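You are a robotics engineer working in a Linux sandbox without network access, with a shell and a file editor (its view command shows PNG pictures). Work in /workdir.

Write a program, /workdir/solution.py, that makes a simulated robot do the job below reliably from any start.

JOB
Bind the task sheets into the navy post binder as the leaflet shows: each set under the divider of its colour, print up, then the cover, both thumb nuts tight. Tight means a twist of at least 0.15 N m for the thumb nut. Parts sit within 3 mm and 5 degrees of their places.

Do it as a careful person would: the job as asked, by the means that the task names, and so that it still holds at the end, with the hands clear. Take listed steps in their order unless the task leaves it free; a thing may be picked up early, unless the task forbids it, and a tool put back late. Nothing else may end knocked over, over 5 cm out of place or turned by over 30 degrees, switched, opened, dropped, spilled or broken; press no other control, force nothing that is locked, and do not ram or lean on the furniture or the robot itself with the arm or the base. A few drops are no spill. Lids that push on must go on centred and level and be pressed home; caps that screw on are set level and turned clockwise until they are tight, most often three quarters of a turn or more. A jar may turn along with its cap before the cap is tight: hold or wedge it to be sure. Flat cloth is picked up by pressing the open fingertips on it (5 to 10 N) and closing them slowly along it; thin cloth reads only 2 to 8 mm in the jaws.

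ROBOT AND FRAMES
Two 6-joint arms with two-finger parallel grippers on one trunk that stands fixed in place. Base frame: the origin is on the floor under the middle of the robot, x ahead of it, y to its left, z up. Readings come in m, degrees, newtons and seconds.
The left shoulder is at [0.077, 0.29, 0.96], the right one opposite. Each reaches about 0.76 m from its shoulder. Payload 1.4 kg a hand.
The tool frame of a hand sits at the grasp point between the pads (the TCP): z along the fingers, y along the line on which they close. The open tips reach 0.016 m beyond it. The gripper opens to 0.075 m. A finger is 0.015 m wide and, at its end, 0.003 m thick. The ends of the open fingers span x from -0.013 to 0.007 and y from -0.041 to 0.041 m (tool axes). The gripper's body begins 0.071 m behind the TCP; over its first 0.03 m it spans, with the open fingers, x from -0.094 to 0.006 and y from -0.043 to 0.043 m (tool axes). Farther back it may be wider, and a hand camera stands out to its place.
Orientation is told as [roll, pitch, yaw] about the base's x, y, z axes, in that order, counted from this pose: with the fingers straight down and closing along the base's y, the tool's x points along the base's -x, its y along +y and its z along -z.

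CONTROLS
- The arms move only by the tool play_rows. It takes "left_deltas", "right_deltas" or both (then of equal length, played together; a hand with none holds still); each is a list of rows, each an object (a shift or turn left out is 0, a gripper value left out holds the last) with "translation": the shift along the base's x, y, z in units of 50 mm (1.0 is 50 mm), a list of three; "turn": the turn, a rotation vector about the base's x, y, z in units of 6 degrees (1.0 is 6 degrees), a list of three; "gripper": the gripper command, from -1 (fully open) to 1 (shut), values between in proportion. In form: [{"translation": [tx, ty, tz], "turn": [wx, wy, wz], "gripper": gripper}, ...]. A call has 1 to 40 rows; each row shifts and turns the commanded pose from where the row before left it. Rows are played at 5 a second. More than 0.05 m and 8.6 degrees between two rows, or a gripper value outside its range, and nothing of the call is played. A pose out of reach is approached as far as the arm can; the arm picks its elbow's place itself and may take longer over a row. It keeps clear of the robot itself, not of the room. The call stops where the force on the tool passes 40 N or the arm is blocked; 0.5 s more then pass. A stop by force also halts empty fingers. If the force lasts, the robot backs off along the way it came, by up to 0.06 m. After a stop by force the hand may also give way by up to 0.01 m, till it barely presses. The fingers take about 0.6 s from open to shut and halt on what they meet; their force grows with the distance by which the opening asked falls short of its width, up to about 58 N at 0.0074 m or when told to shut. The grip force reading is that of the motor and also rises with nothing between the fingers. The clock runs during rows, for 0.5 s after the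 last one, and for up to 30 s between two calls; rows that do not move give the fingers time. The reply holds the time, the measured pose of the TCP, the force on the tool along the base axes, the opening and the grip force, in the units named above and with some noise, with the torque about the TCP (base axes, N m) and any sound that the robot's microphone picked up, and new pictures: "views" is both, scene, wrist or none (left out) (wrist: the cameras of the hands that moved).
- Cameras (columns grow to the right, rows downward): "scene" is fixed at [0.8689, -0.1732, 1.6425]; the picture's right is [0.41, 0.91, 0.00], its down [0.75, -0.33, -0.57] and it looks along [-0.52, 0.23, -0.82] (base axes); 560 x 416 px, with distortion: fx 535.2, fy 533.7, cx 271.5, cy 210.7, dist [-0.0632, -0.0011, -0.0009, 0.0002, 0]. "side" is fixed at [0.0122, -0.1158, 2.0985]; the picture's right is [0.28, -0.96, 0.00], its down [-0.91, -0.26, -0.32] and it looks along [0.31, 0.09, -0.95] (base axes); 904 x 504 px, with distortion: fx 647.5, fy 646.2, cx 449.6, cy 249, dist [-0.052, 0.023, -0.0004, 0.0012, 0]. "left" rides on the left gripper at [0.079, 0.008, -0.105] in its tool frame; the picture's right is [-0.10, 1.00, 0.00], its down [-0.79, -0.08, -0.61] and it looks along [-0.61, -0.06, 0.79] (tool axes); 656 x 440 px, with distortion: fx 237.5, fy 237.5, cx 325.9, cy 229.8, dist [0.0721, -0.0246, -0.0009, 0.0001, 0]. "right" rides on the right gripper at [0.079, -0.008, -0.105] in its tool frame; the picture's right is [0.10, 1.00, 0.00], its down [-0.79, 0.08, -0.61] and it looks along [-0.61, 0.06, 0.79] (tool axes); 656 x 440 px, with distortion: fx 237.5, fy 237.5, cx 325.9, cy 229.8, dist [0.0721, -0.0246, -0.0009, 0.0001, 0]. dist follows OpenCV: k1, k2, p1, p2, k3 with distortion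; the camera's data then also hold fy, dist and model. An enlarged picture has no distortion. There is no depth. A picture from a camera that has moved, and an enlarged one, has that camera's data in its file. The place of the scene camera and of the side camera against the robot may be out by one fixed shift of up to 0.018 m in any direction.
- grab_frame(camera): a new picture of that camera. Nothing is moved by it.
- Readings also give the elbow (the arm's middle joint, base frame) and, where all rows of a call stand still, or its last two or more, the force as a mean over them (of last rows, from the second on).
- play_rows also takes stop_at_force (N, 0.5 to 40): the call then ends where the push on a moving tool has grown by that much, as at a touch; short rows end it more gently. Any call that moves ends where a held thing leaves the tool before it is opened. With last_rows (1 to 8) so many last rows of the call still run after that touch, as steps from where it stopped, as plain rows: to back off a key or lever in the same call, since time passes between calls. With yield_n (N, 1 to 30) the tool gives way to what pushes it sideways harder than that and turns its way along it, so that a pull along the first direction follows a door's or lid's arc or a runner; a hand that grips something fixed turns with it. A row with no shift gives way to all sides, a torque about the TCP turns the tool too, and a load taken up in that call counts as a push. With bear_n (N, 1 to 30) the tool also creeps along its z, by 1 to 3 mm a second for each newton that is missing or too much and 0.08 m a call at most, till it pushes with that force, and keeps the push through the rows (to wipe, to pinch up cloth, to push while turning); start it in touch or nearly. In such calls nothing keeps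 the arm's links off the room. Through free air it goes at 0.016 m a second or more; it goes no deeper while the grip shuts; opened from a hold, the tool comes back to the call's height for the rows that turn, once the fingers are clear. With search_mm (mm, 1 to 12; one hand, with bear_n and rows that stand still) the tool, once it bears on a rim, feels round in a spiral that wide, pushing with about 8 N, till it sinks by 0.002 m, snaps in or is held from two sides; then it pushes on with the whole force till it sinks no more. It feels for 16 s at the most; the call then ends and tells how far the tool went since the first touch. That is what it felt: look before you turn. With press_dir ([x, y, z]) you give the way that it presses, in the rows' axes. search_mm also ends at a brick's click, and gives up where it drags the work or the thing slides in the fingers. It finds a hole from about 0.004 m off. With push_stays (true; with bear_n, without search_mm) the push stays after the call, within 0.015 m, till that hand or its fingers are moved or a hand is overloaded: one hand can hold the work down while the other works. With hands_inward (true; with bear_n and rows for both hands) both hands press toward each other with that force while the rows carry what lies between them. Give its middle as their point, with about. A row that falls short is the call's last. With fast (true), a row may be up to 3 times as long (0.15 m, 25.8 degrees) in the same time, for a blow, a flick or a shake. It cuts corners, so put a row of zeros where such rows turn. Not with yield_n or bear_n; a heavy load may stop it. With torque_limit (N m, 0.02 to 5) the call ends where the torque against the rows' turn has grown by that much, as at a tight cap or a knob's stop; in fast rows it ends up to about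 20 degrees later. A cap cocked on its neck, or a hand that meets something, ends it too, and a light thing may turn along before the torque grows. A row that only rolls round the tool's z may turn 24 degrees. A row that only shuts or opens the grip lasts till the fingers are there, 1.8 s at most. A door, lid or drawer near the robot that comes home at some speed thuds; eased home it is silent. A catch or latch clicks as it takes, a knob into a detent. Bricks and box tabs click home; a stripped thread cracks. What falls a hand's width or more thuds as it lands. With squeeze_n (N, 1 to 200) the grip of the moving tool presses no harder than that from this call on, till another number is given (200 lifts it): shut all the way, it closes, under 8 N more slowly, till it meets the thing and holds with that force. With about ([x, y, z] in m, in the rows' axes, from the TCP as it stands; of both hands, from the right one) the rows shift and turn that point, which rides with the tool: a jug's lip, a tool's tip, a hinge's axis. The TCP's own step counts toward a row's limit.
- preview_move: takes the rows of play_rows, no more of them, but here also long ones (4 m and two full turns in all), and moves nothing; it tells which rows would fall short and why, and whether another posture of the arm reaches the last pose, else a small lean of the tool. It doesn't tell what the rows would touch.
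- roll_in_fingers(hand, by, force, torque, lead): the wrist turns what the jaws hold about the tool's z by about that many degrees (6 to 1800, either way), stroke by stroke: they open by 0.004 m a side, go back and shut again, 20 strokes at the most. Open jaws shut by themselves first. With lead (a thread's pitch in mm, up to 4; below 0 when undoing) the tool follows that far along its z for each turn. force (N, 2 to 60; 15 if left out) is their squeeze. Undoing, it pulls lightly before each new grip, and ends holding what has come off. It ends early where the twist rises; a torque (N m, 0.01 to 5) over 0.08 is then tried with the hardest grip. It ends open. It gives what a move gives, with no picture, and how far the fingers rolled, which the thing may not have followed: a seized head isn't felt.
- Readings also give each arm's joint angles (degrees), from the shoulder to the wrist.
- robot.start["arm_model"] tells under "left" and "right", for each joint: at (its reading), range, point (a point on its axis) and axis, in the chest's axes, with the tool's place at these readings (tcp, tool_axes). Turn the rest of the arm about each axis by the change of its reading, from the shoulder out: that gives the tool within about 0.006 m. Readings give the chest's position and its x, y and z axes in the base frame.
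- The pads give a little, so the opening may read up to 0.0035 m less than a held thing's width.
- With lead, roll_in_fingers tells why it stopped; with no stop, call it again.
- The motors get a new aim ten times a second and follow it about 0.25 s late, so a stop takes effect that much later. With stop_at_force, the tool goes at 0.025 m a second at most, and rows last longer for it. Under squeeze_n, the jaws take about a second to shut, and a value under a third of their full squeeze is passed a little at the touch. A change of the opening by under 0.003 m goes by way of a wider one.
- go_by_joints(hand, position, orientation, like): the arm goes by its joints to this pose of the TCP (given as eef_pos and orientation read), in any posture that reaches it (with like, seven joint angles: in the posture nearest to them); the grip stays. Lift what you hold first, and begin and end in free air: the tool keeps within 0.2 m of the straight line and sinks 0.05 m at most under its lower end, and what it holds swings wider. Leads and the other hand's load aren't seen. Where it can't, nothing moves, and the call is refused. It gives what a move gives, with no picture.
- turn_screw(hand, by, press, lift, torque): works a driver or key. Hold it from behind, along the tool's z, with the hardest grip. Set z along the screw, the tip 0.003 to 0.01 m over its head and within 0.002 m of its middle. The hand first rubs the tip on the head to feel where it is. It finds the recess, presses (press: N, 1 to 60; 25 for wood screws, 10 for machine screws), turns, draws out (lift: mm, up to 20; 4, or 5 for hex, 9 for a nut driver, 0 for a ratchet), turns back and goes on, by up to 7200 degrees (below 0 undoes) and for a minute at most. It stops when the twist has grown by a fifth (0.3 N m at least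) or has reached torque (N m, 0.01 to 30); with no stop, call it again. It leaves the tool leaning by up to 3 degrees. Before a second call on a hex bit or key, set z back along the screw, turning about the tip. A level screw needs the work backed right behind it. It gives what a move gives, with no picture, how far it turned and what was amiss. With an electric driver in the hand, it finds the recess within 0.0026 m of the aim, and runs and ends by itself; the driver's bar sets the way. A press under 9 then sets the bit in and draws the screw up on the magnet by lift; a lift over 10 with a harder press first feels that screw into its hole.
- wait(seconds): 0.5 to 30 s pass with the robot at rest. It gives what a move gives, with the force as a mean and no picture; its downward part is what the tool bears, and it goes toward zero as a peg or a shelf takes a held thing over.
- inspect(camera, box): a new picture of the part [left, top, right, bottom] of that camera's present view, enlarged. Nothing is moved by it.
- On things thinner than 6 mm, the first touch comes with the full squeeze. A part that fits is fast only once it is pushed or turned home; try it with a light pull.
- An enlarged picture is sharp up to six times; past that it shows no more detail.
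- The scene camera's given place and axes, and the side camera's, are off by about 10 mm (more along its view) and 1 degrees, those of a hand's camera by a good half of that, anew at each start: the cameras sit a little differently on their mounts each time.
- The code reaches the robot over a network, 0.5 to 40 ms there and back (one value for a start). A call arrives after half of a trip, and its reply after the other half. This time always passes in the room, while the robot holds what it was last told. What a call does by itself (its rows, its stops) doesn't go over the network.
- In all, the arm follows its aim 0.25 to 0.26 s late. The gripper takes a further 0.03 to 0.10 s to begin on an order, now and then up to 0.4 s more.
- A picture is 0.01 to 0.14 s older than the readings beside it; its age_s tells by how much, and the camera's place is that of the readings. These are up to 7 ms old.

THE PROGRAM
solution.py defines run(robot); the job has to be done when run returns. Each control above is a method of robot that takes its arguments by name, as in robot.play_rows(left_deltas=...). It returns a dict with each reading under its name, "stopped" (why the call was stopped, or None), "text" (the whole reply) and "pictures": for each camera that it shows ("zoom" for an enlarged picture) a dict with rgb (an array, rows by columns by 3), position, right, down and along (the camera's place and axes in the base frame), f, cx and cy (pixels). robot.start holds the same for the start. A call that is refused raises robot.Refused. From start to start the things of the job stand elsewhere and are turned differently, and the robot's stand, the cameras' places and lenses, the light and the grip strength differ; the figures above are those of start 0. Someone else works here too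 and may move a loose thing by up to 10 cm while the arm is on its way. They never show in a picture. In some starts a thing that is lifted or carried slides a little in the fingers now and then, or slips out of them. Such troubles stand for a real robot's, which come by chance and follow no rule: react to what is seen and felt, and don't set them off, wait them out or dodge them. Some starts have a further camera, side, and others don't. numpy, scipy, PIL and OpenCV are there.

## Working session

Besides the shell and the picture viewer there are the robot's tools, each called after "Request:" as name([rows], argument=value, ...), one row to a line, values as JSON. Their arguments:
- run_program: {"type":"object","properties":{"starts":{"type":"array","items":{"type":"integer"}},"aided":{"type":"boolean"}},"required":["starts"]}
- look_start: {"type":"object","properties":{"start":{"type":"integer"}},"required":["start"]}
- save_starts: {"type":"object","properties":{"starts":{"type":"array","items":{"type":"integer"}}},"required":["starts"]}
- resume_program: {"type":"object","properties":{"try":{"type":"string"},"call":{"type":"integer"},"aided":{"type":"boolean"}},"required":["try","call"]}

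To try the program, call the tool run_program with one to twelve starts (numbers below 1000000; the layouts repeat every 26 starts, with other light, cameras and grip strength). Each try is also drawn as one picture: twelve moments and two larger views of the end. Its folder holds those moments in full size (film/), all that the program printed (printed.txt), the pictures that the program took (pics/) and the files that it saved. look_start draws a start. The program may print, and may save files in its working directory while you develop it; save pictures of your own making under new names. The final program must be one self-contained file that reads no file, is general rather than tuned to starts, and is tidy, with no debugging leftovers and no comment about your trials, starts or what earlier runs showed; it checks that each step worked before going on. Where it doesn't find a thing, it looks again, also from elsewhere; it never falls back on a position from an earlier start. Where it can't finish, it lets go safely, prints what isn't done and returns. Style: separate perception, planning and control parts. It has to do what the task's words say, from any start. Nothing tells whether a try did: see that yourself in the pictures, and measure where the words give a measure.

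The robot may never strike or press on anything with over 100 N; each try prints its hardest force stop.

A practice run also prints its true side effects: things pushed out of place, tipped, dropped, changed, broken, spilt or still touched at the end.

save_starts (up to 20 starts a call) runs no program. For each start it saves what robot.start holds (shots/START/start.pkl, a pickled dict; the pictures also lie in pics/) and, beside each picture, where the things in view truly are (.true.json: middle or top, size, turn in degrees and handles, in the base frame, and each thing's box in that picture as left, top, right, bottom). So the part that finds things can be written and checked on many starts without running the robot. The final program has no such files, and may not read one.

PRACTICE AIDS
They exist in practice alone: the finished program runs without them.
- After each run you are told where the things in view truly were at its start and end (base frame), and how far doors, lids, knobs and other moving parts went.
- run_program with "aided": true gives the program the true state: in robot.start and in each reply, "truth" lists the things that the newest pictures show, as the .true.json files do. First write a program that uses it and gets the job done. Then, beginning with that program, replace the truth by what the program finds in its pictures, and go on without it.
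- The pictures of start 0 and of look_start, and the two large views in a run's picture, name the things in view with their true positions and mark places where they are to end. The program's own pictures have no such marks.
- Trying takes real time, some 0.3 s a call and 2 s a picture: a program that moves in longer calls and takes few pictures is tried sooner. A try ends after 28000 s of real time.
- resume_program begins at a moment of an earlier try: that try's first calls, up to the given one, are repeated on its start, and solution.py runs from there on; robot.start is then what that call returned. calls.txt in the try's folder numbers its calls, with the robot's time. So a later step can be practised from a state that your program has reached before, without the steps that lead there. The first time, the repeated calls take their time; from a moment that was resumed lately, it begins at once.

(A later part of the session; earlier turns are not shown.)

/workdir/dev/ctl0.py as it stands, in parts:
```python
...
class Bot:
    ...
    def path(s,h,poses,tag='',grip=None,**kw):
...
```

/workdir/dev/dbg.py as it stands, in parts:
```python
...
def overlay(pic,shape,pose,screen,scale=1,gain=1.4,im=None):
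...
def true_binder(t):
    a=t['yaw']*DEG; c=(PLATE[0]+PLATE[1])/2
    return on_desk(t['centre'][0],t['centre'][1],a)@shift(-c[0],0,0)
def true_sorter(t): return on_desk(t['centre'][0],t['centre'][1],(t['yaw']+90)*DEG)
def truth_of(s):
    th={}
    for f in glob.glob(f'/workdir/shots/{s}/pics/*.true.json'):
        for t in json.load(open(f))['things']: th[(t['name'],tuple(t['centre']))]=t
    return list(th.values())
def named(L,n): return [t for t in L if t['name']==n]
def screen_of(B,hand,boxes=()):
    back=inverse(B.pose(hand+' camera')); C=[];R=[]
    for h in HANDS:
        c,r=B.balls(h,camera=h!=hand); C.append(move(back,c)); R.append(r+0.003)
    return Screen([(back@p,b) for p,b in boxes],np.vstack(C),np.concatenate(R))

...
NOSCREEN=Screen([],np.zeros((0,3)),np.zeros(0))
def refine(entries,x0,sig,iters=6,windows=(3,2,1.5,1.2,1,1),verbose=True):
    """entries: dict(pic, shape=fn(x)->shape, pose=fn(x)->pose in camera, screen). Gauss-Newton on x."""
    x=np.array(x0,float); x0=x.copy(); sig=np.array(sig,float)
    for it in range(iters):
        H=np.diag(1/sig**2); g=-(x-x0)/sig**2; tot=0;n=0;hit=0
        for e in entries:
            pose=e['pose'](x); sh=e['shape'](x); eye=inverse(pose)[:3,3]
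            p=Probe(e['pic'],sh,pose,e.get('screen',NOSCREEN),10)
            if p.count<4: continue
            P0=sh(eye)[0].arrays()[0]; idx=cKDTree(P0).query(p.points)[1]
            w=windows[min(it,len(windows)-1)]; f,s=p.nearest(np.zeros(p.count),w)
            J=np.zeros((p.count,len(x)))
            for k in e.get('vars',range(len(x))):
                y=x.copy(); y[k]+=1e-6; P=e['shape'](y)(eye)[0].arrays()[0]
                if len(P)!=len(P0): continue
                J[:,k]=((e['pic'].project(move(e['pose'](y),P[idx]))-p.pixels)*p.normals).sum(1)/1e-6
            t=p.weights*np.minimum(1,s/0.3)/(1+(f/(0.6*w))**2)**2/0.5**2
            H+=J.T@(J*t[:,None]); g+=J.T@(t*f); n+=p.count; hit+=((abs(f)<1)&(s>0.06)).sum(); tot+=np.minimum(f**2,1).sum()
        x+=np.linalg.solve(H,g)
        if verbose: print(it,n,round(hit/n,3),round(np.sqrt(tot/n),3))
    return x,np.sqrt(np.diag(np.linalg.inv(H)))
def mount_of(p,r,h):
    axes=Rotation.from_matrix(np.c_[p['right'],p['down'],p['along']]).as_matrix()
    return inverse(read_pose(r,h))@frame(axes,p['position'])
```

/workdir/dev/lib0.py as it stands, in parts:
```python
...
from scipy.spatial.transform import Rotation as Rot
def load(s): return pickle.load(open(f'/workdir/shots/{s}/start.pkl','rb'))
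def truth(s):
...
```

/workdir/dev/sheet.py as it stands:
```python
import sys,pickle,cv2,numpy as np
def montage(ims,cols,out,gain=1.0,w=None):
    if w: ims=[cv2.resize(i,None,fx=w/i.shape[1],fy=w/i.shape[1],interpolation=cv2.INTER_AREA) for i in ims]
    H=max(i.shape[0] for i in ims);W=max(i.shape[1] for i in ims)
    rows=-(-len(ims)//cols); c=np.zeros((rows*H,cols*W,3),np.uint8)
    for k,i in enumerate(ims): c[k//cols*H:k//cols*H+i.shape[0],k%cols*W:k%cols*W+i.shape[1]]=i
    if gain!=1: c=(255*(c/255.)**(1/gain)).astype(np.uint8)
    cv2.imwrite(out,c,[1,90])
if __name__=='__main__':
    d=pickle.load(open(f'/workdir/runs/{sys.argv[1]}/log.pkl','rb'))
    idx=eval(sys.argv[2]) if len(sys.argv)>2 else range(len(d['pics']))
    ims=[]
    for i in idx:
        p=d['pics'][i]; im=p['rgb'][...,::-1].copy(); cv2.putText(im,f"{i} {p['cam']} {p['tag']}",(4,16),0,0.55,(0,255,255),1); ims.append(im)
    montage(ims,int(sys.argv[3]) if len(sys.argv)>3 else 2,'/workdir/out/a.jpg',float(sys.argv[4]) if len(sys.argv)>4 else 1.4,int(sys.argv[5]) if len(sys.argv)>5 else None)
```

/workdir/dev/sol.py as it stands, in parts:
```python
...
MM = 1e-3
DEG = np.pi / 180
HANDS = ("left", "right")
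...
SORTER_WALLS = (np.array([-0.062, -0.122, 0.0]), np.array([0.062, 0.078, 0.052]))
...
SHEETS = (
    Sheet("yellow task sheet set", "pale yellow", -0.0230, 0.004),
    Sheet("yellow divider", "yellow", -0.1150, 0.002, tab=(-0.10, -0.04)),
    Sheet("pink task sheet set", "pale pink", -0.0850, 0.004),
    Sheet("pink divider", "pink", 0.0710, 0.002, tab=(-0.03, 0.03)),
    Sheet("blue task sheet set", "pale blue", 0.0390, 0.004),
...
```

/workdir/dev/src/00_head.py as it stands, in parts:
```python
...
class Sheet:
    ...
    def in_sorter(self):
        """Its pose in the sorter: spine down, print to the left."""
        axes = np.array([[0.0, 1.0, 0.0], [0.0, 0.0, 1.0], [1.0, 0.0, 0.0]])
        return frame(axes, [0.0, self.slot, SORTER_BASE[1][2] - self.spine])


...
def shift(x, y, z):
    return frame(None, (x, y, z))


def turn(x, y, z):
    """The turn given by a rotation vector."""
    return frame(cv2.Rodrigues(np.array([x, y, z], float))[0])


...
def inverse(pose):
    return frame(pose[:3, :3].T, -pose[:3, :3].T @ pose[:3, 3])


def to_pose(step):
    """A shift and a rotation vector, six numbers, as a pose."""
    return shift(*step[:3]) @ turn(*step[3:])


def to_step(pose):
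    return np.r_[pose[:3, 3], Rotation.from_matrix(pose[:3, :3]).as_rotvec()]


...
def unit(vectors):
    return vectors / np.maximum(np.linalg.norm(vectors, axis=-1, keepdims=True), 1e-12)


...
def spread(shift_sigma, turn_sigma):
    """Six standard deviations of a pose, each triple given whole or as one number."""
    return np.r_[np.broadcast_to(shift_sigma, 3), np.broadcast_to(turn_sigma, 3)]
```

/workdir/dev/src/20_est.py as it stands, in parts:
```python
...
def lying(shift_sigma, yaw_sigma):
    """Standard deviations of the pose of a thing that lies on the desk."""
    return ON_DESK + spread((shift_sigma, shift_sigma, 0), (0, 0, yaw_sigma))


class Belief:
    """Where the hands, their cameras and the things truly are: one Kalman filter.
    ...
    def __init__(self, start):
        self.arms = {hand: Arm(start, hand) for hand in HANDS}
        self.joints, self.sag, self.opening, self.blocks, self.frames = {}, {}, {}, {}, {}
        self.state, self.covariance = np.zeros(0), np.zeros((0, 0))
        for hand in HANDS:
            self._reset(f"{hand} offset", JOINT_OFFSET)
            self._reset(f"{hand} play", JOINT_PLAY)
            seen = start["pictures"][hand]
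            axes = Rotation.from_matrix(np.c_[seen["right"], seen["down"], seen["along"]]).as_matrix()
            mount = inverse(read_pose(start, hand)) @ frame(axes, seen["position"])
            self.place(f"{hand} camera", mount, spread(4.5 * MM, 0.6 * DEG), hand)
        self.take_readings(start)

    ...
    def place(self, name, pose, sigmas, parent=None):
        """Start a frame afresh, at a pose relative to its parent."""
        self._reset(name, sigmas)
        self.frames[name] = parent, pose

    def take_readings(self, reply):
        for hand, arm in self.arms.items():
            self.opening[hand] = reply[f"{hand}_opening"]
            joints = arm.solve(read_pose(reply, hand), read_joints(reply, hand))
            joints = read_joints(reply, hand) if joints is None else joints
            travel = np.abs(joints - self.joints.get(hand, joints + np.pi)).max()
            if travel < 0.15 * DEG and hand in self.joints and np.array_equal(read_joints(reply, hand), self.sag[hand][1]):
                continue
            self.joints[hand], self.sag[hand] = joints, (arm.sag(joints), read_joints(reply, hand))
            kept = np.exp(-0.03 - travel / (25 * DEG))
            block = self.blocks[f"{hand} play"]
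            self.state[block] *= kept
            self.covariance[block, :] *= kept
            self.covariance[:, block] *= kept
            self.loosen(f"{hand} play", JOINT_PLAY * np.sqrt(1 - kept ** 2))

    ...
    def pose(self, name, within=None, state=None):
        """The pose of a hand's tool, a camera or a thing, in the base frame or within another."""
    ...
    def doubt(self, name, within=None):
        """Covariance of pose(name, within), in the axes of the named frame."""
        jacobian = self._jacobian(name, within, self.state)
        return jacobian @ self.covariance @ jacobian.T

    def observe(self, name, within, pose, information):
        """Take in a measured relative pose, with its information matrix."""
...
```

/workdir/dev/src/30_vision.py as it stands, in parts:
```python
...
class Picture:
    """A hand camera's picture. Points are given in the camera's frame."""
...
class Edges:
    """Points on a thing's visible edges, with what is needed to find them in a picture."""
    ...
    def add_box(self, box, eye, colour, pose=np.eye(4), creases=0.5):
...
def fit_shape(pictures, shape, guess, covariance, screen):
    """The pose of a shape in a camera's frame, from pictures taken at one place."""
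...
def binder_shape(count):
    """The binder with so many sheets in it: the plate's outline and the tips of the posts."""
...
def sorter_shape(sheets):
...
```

```bash
cd /workdir; export OMP_NUM_THREADS=1 OPENBLAS_NUM_THREADS=1; cat > dev/t.py <<'E'
from dbg import *
V0=np.array([[4.5,0,16],[-5.2,0,16],[4.5,2,16],[6,6.4,-13],[9,21.7,-57],[-25,0,-40]])*MM
def fshape(V,o):
    def shape(eye):
        e=Edges()
        for s in (-1,1):
            W=(V+[0,o/2,0])*[1,s,1]
            def L(a,b,out,n): e.add(W[a]+np.outer((np.arange(n)+.5)/n,W[b]-W[a]),unit(W[b]-W[a]),np.array(out,float))
            L(2,3,[0,s,0],14); L(3,4,[0,s,0],20); L(0,2,[1,0,1],3)
            if o>0.03: L(0,1,[0,0,1],8); L(1,5,[-1,0,0],20)
        return e,[]
    return shape
E=[];M=[];X=[]
cov=np.diag(spread(4.5*MM,0.6*DEG)**2)
def add(m,pics):
    f=fit_shape([Picture(p) for p,o in pics if o>0.07],fshape(V0,0.0751),inverse(m),np.diag(spread(4.5*MM,0.6*DEG)**2),NOSCREEN)
    if f.share<0.7: return print('skip',f.share)
    k=len(M); M.append(m); X.append(to_step(inverse(m)@inverse(f.pose)))
    for p,o in pics:
        E.append(dict(pic=Picture(p),shape=lambda x,o=o:fshape(x[:18].reshape(6,3),o),pose=lambda x,k=k:inverse(M[k]@to_pose(x[18+6*k:24+6*k])),vars=list(range(18))+list(range(18+6*k,24+6*k))))
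for s in (2,7,13):
    d=pickle.load(open(f'/workdir/runs/006_start{s}/log.pkl','rb')); P=d['pics'][40:46]
    add(mount_of(P[0],P[0]['r'],'right'),[(p,p['r']['right_opening']) for p in P])
for s in range(26):
    st=pickle.load(open(f'/workdir/shots/{s}/start.pkl','rb'))
    for h in HANDS: add(mount_of(st['pictures'][h],st,h),[(st['pictures'][h],st[h+'_opening'])])
print(len(M))
sig=np.r_[np.array([[5,.05,.05],[5,.05,.05],[5,2,1],[5,5,5],[5,5,5],[10,.5,.05]]).ravel()*MM,np.tile(spread(4*MM,0.6*DEG),len(M))]
x0=np.r_[V0.ravel(),np.zeros(6*len(M))]
import dbg
src=open('/workdir/dev/dbg.py').read()
def refine2(entries,xs,x0,sig):
    g={}; exec(src.replace("x0=x.copy()","x0=PRIOR"),g); g['PRIOR']=x0; return g['refine'](entries,xs,sig,iters=7)
x,e=refine2(E,np.r_[V0.ravel(),np.ravel(X)],x0,sig)
print((x[:18].reshape(6,3)*1e3).round(2),(e[:18].reshape(6,3)*1e3).round(2))
Y=x[18:].reshape(-1,6); print(Y.mean(0)*1e3,Y.std(0)*1e3,np.abs(Y).max(0)*1e3)
montage([overlay(q['pic'],q['shape'](x),q['pose'](x),NOSCREEN,gain=2) for q in (E[7],E[9],E[11],E[20])],2,'/workdir/out/a.jpg')
E
python3 dev/t.py
```

```text
skip 0.6907630522088354
skip 0.6639676113360324
skip 0.6923076923076923
skip 0.6461538461538462
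skip 0.5153846153846153
skip 0.6923076923076923
skip 0.6461538461538462
skip 0.6692307692307692
skip 0.676923076923077
skip 0.6538461538461539
45
0 6370 0.669 0.629
1 6369 0.727 0.559
2 6369 0.741 0.547
3 6369 0.741 0.544
4 6368 0.742 0.543
5 6368 0.743 0.545
6 6368 0.743 0.544
[[  4.62  -0.05  16.02]
 [ -8.38  -0.    15.99]
 [  5.9    2.11  14.98]
 [  6.79   6.41 -12.97]
 [  7.77  23.35 -56.37]
 [-19.    -1.75 -40.  ]] [[0.61 0.04 0.05]
 [0.62 0.03 0.05]
 [0.62 0.08 0.25]
 [0.59 0.05 0.18]
 [0.6  1.82 4.66]
 [0.68 0.1  0.05]]
[-0.37  0.05  0.    0.07  1.86 -0.04] [3.4  3.34 6.56 5.63 4.85 5.86] [12.35  6.65 18.56 13.07 13.24 14.64]
```

View /workdir/out/a.jpg

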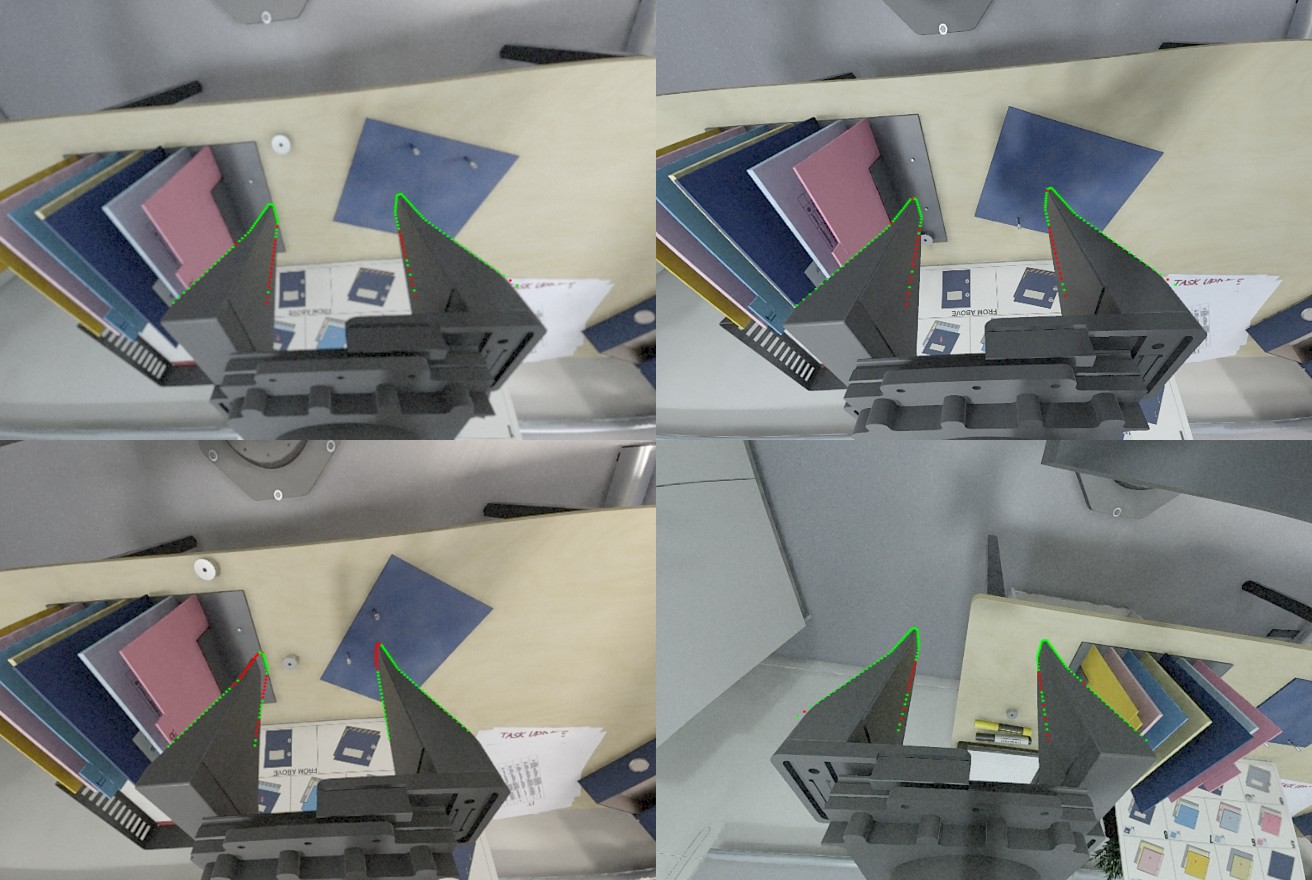

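```bash
cd /workdir; export OMP_NUM_THREADS=1 OPENBLAS_NUM_THREADS=1; python3 - <<'E'
import sys; sys.path.insert(0,'dev')
from dbg import *
from scipy.optimize import least_squares
d=pickle.load(open('/workdir/runs/006_start7/log.pkl','rb'))
p=d['pics'][41]; pic=Picture(p); T=mount_of(p,p['r'],'right')@to_pose(np.array([2.95,-2.67,-1.78,0.53,9.2,0.84])*1e-3)
for s,u,v in ((-1,143.7,168),(-1,130,290),(-1,114,438),(1,441.7,191),(1,443,300),(1,445,438)):
    r=T[:3,:3]@np.r_[((u,v)-pic.centre)/pic.focal,1]; t=(s*.03755-T[1,3])/r[1]; print((T[:3,3]+t*r)*1e3)
E
```

```text
[ -5.66 -37.55  16.59]
[-26.26 -37.55  -5.11]
[-50.12 -37.55 -29.34]
[-5.15 37.55 15.95]
[-21.    37.55  -6.74]
[-38.5   37.55 -32.26]
```

```bash
cd /workdir; export OMP_NUM_THREADS=1 OPENBLAS_NUM_THREADS=1; sed -i 's/V0=np.array(.*/V0=np.array([[4.6,0,16],[-5.4,0,16],[5.9,2.1,15],[6.8,6.4,-13],[7.8,23.3,-56.4],[-43,0,-31]])*MM/; s/\[10,.5,.05\]/[10,2,.05]/; s/spread(4.5\*MM,0.6\*DEG)/spread((.0035,.0035,.005),0.35*DEG)/g; s/spread(4\*MM,0.6\*DEG)/spread((.0035,.0035,.005),0.35*DEG)/; s/f.share<0.7/f.share<0.75/' dev/t.py; python3 dev/t.py
```

```text
55
0 8718 0.86 0.489
1 8717 0.92 0.414
2 8716 0.926 0.395
3 8716 0.924 0.392
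4 8716 0.922 0.392
5 8716 0.921 0.393
6 8716 0.92 0.394
[[  4.57  -0.09  16.03]
 [ -8.46  -0.07  15.97]
 [  6.19   1.87  14.54]
 [  6.92   6.33 -13.3 ]
 [  7.36  23.73 -56.21]
 [-45.09   1.11 -31.  ]] [[0.52 0.03 0.05]
 [0.53 0.03 0.05]
 [0.53 0.04 0.15]
 [0.52 0.03 0.14]
 [0.52 1.88 4.63]
 [0.58 0.05 0.05]]
[-0.27 -0.07  0.19  0.1   1.24  0.27] [3.28 3.38 6.29 5.28 4.11 5.32] [12.41  6.68 18.78 11.75 10.87 12.12]
```

```bash
cd /workdir; python3 - <<'E'
import sys; sys.path.insert(0,'dev')
from dbg import *
ims=[cv2.imread(f'runs/003_start2/pics/00{i}_zoom.png') for i in range(1,10)]
montage(ims,3,'out/a.jpg',1.5,520)
E
```

```text
(no output)
```

View /workdir/out/a.jpg

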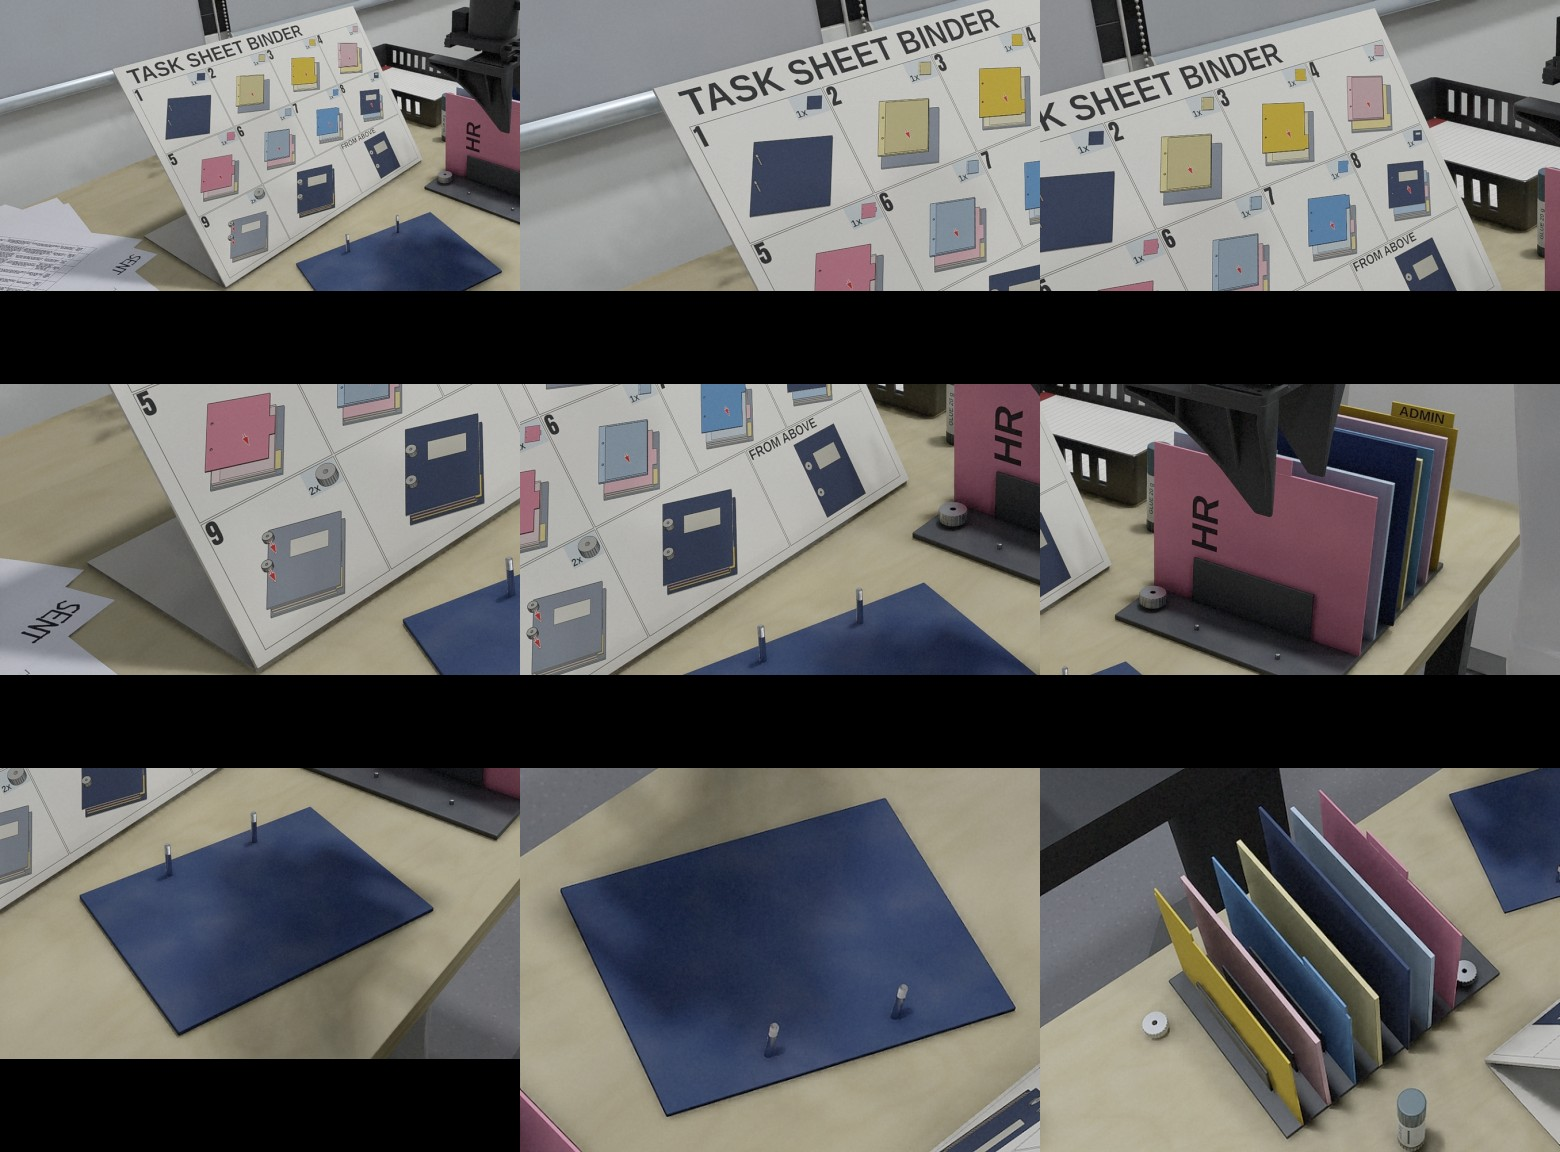

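```bash
cd /workdir; export OMP_NUM_THREADS=1 OPENBLAS_NUM_THREADS=1; cat > dev/t.py <<'E'
from dbg import *
import dataclasses
E=[];P=[];BV=[]
ST=(2,7,13)
def sheets_of(x,si):
    out=[]
    for k,sh in enumerate(SHEETS):
        b=list(sh.body); b=[b[0].copy(),b[1].copy()]; boxes=[b]
        if sh.tab:
            j=(k-1)//2; b[1][0]=sh.spine+x[0]; t=[b[0].copy(),b[1].copy()]; t[0][0]=b[1][0]; t[1][0]=sh.spine+x[1]; t[0][1]=x[2+2*j]; t[1][1]=x[3+2*j]; boxes.append(t)
        d=x[10+si*21+3*k:13+si*21+3*k]
        out.append((sh,shift(d[0],d[1],0)@sh.in_sorter@shift(sh.spine,0,0)@turn(0,d[2],0)@shift(-sh.spine,0,0),boxes))
    return out
def shp(x,si):
    def shape(eye):
        base=(np.array([-x[8],-x[9],0]),np.array([x[8],x[9],0.006]))
        e=Edges().add_box(base,eye,'grey',creases=0); bx=[]
        for sh,T,boxes in sheets_of(x,si):
            for b in boxes: e.add_box(b,eye,sh.colour,T); bx.append((T,b))
        return e,bx+[(np.eye(4),SORTER_WALLS),(np.eye(4),base)]
    return shape
for si,s in enumerate(ST):
    d=pickle.load(open(f'/workdir/runs/006_start{s}/log.pkl','rb')); tr=truth_of(s)
    B=Belief(d['start']); tb=true_binder(named(tr,'navy post binder')[0]); ts=true_sorter(named(tr,'desk sorter')[0])
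    B.place('binder',tb,lying(0.0005,0.4*DEG)); B.place('sorter',ts,lying(0.0005,0.4*DEG)); n=0
    for i,p in enumerate(d['pics']):
        h=p['cam']
        if h not in HANDS or p['tag'][0]=='g': continue
        B.take_readings(p['r']); pic=Picture(p,(0.08,-0.33))
        for name,shape,bx in (('binder',binder_shape(0),[(B.pose('sorter')@sh.in_sorter,sh.body) for sh in SHEETS]),('sorter',sorter_shape(SHEETS),[])):
            sc=screen_of(B,h,bx); f=fit_shape([pic],shape,B.pose(name,h+' camera'),B.doubt(name,h+' camera')*2,sc)
            if f.share>0.55 and f.count>100:
                B.observe(name,h+' camera',f.pose,f.information)
                if name=='binder': BV.append((pic,f.pose,sc))
                if name=='sorter' and f.count>700 and n<10:
                    k=len(P); P.append(f.pose); n+=1
                    E.append(dict(pic=pic,screen=sc,shape=lambda x,si=si:shp(x,si),pose=lambda x,k=k:P[k]@to_pose(x[73+6*k:79+6*k]),vars=list(range(10))+list(range(10+si*21,31+si*21))+list(range(73+6*k,79+6*k))))
pickle.dump(BV,open('/workdir/out/bv.pkl','wb'))
x0=np.r_[.149,.162,-.1001,-.04,-.0301,.03,.04,.1001,.105,.135,np.zeros(63+6*len(P))]
sig=np.r_[np.full(8,.01),.001,.001,np.tile([.002,.002,.02],21),np.tile(spread(.01,.03),len(P))]
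x,e=refine(E,x0,sig,iters=8,windows=(4,4,3,3,2,1.5,1,1))
print(x[:10]*1e3,e[:10]*1e3); print((x[10:73].reshape(3,7,3)*[1e3,1e3,1/DEG]).transpose(1,0,2).reshape(7,9))
montage([overlay(q['pic'],q['shape'](x),q['pose'](x),q['screen'],scale=1.5,gain=1.5)[:450] for q in (E[0],E[3],E[12],E[22])],2,'/workdir/out/a.jpg')
E
time python3 dev/t.py
```

```text
0 50459 0.705 0.67
1 50281 0.728 0.653
2 50316 0.741 0.647
3 50330 0.74 0.647
4 50335 0.753 0.638
5 50346 0.752 0.634
6 50328 0.751 0.632
7 50332 0.745 0.634
[ 147.91  161.13 -100.19  -40.74  -29.67   30.41   39.97   99.95  104.06  135.37] [0.02 0.03 0.06 0.07 0.07 0.11 0.08 0.12 0.03 0.06]
[[ 0.23 -0.27 -0.23  0.16 -1.14 -0.24  0.3  -0.31  0.02]
 [ 0.85 -1.79 -1.59  0.72 -1.52 -0.97  0.87 -1.48 -1.44]
 [ 0.06 -0.8  -0.24 -0.23 -2.83 -0.82  0.29 -0.36  0.02]
 [ 0.56 -1.29 -1.11  0.59 -0.68 -0.36  0.64 -0.89 -0.65]
 [ 0.28 -0.26 -0.43  0.04  0.31  0.38  0.26 -0.    0.1 ]
 [ 1.04  0.5  -0.16  0.61 -2.17 -0.98  1.08 -1.29 -0.56]
 [ 0.84  0.5   0.    0.62  0.96  0.    0.98 -0.31  0.  ]]
real	1m25.869s
user	1m24.390s
sys	0m1.423s
```

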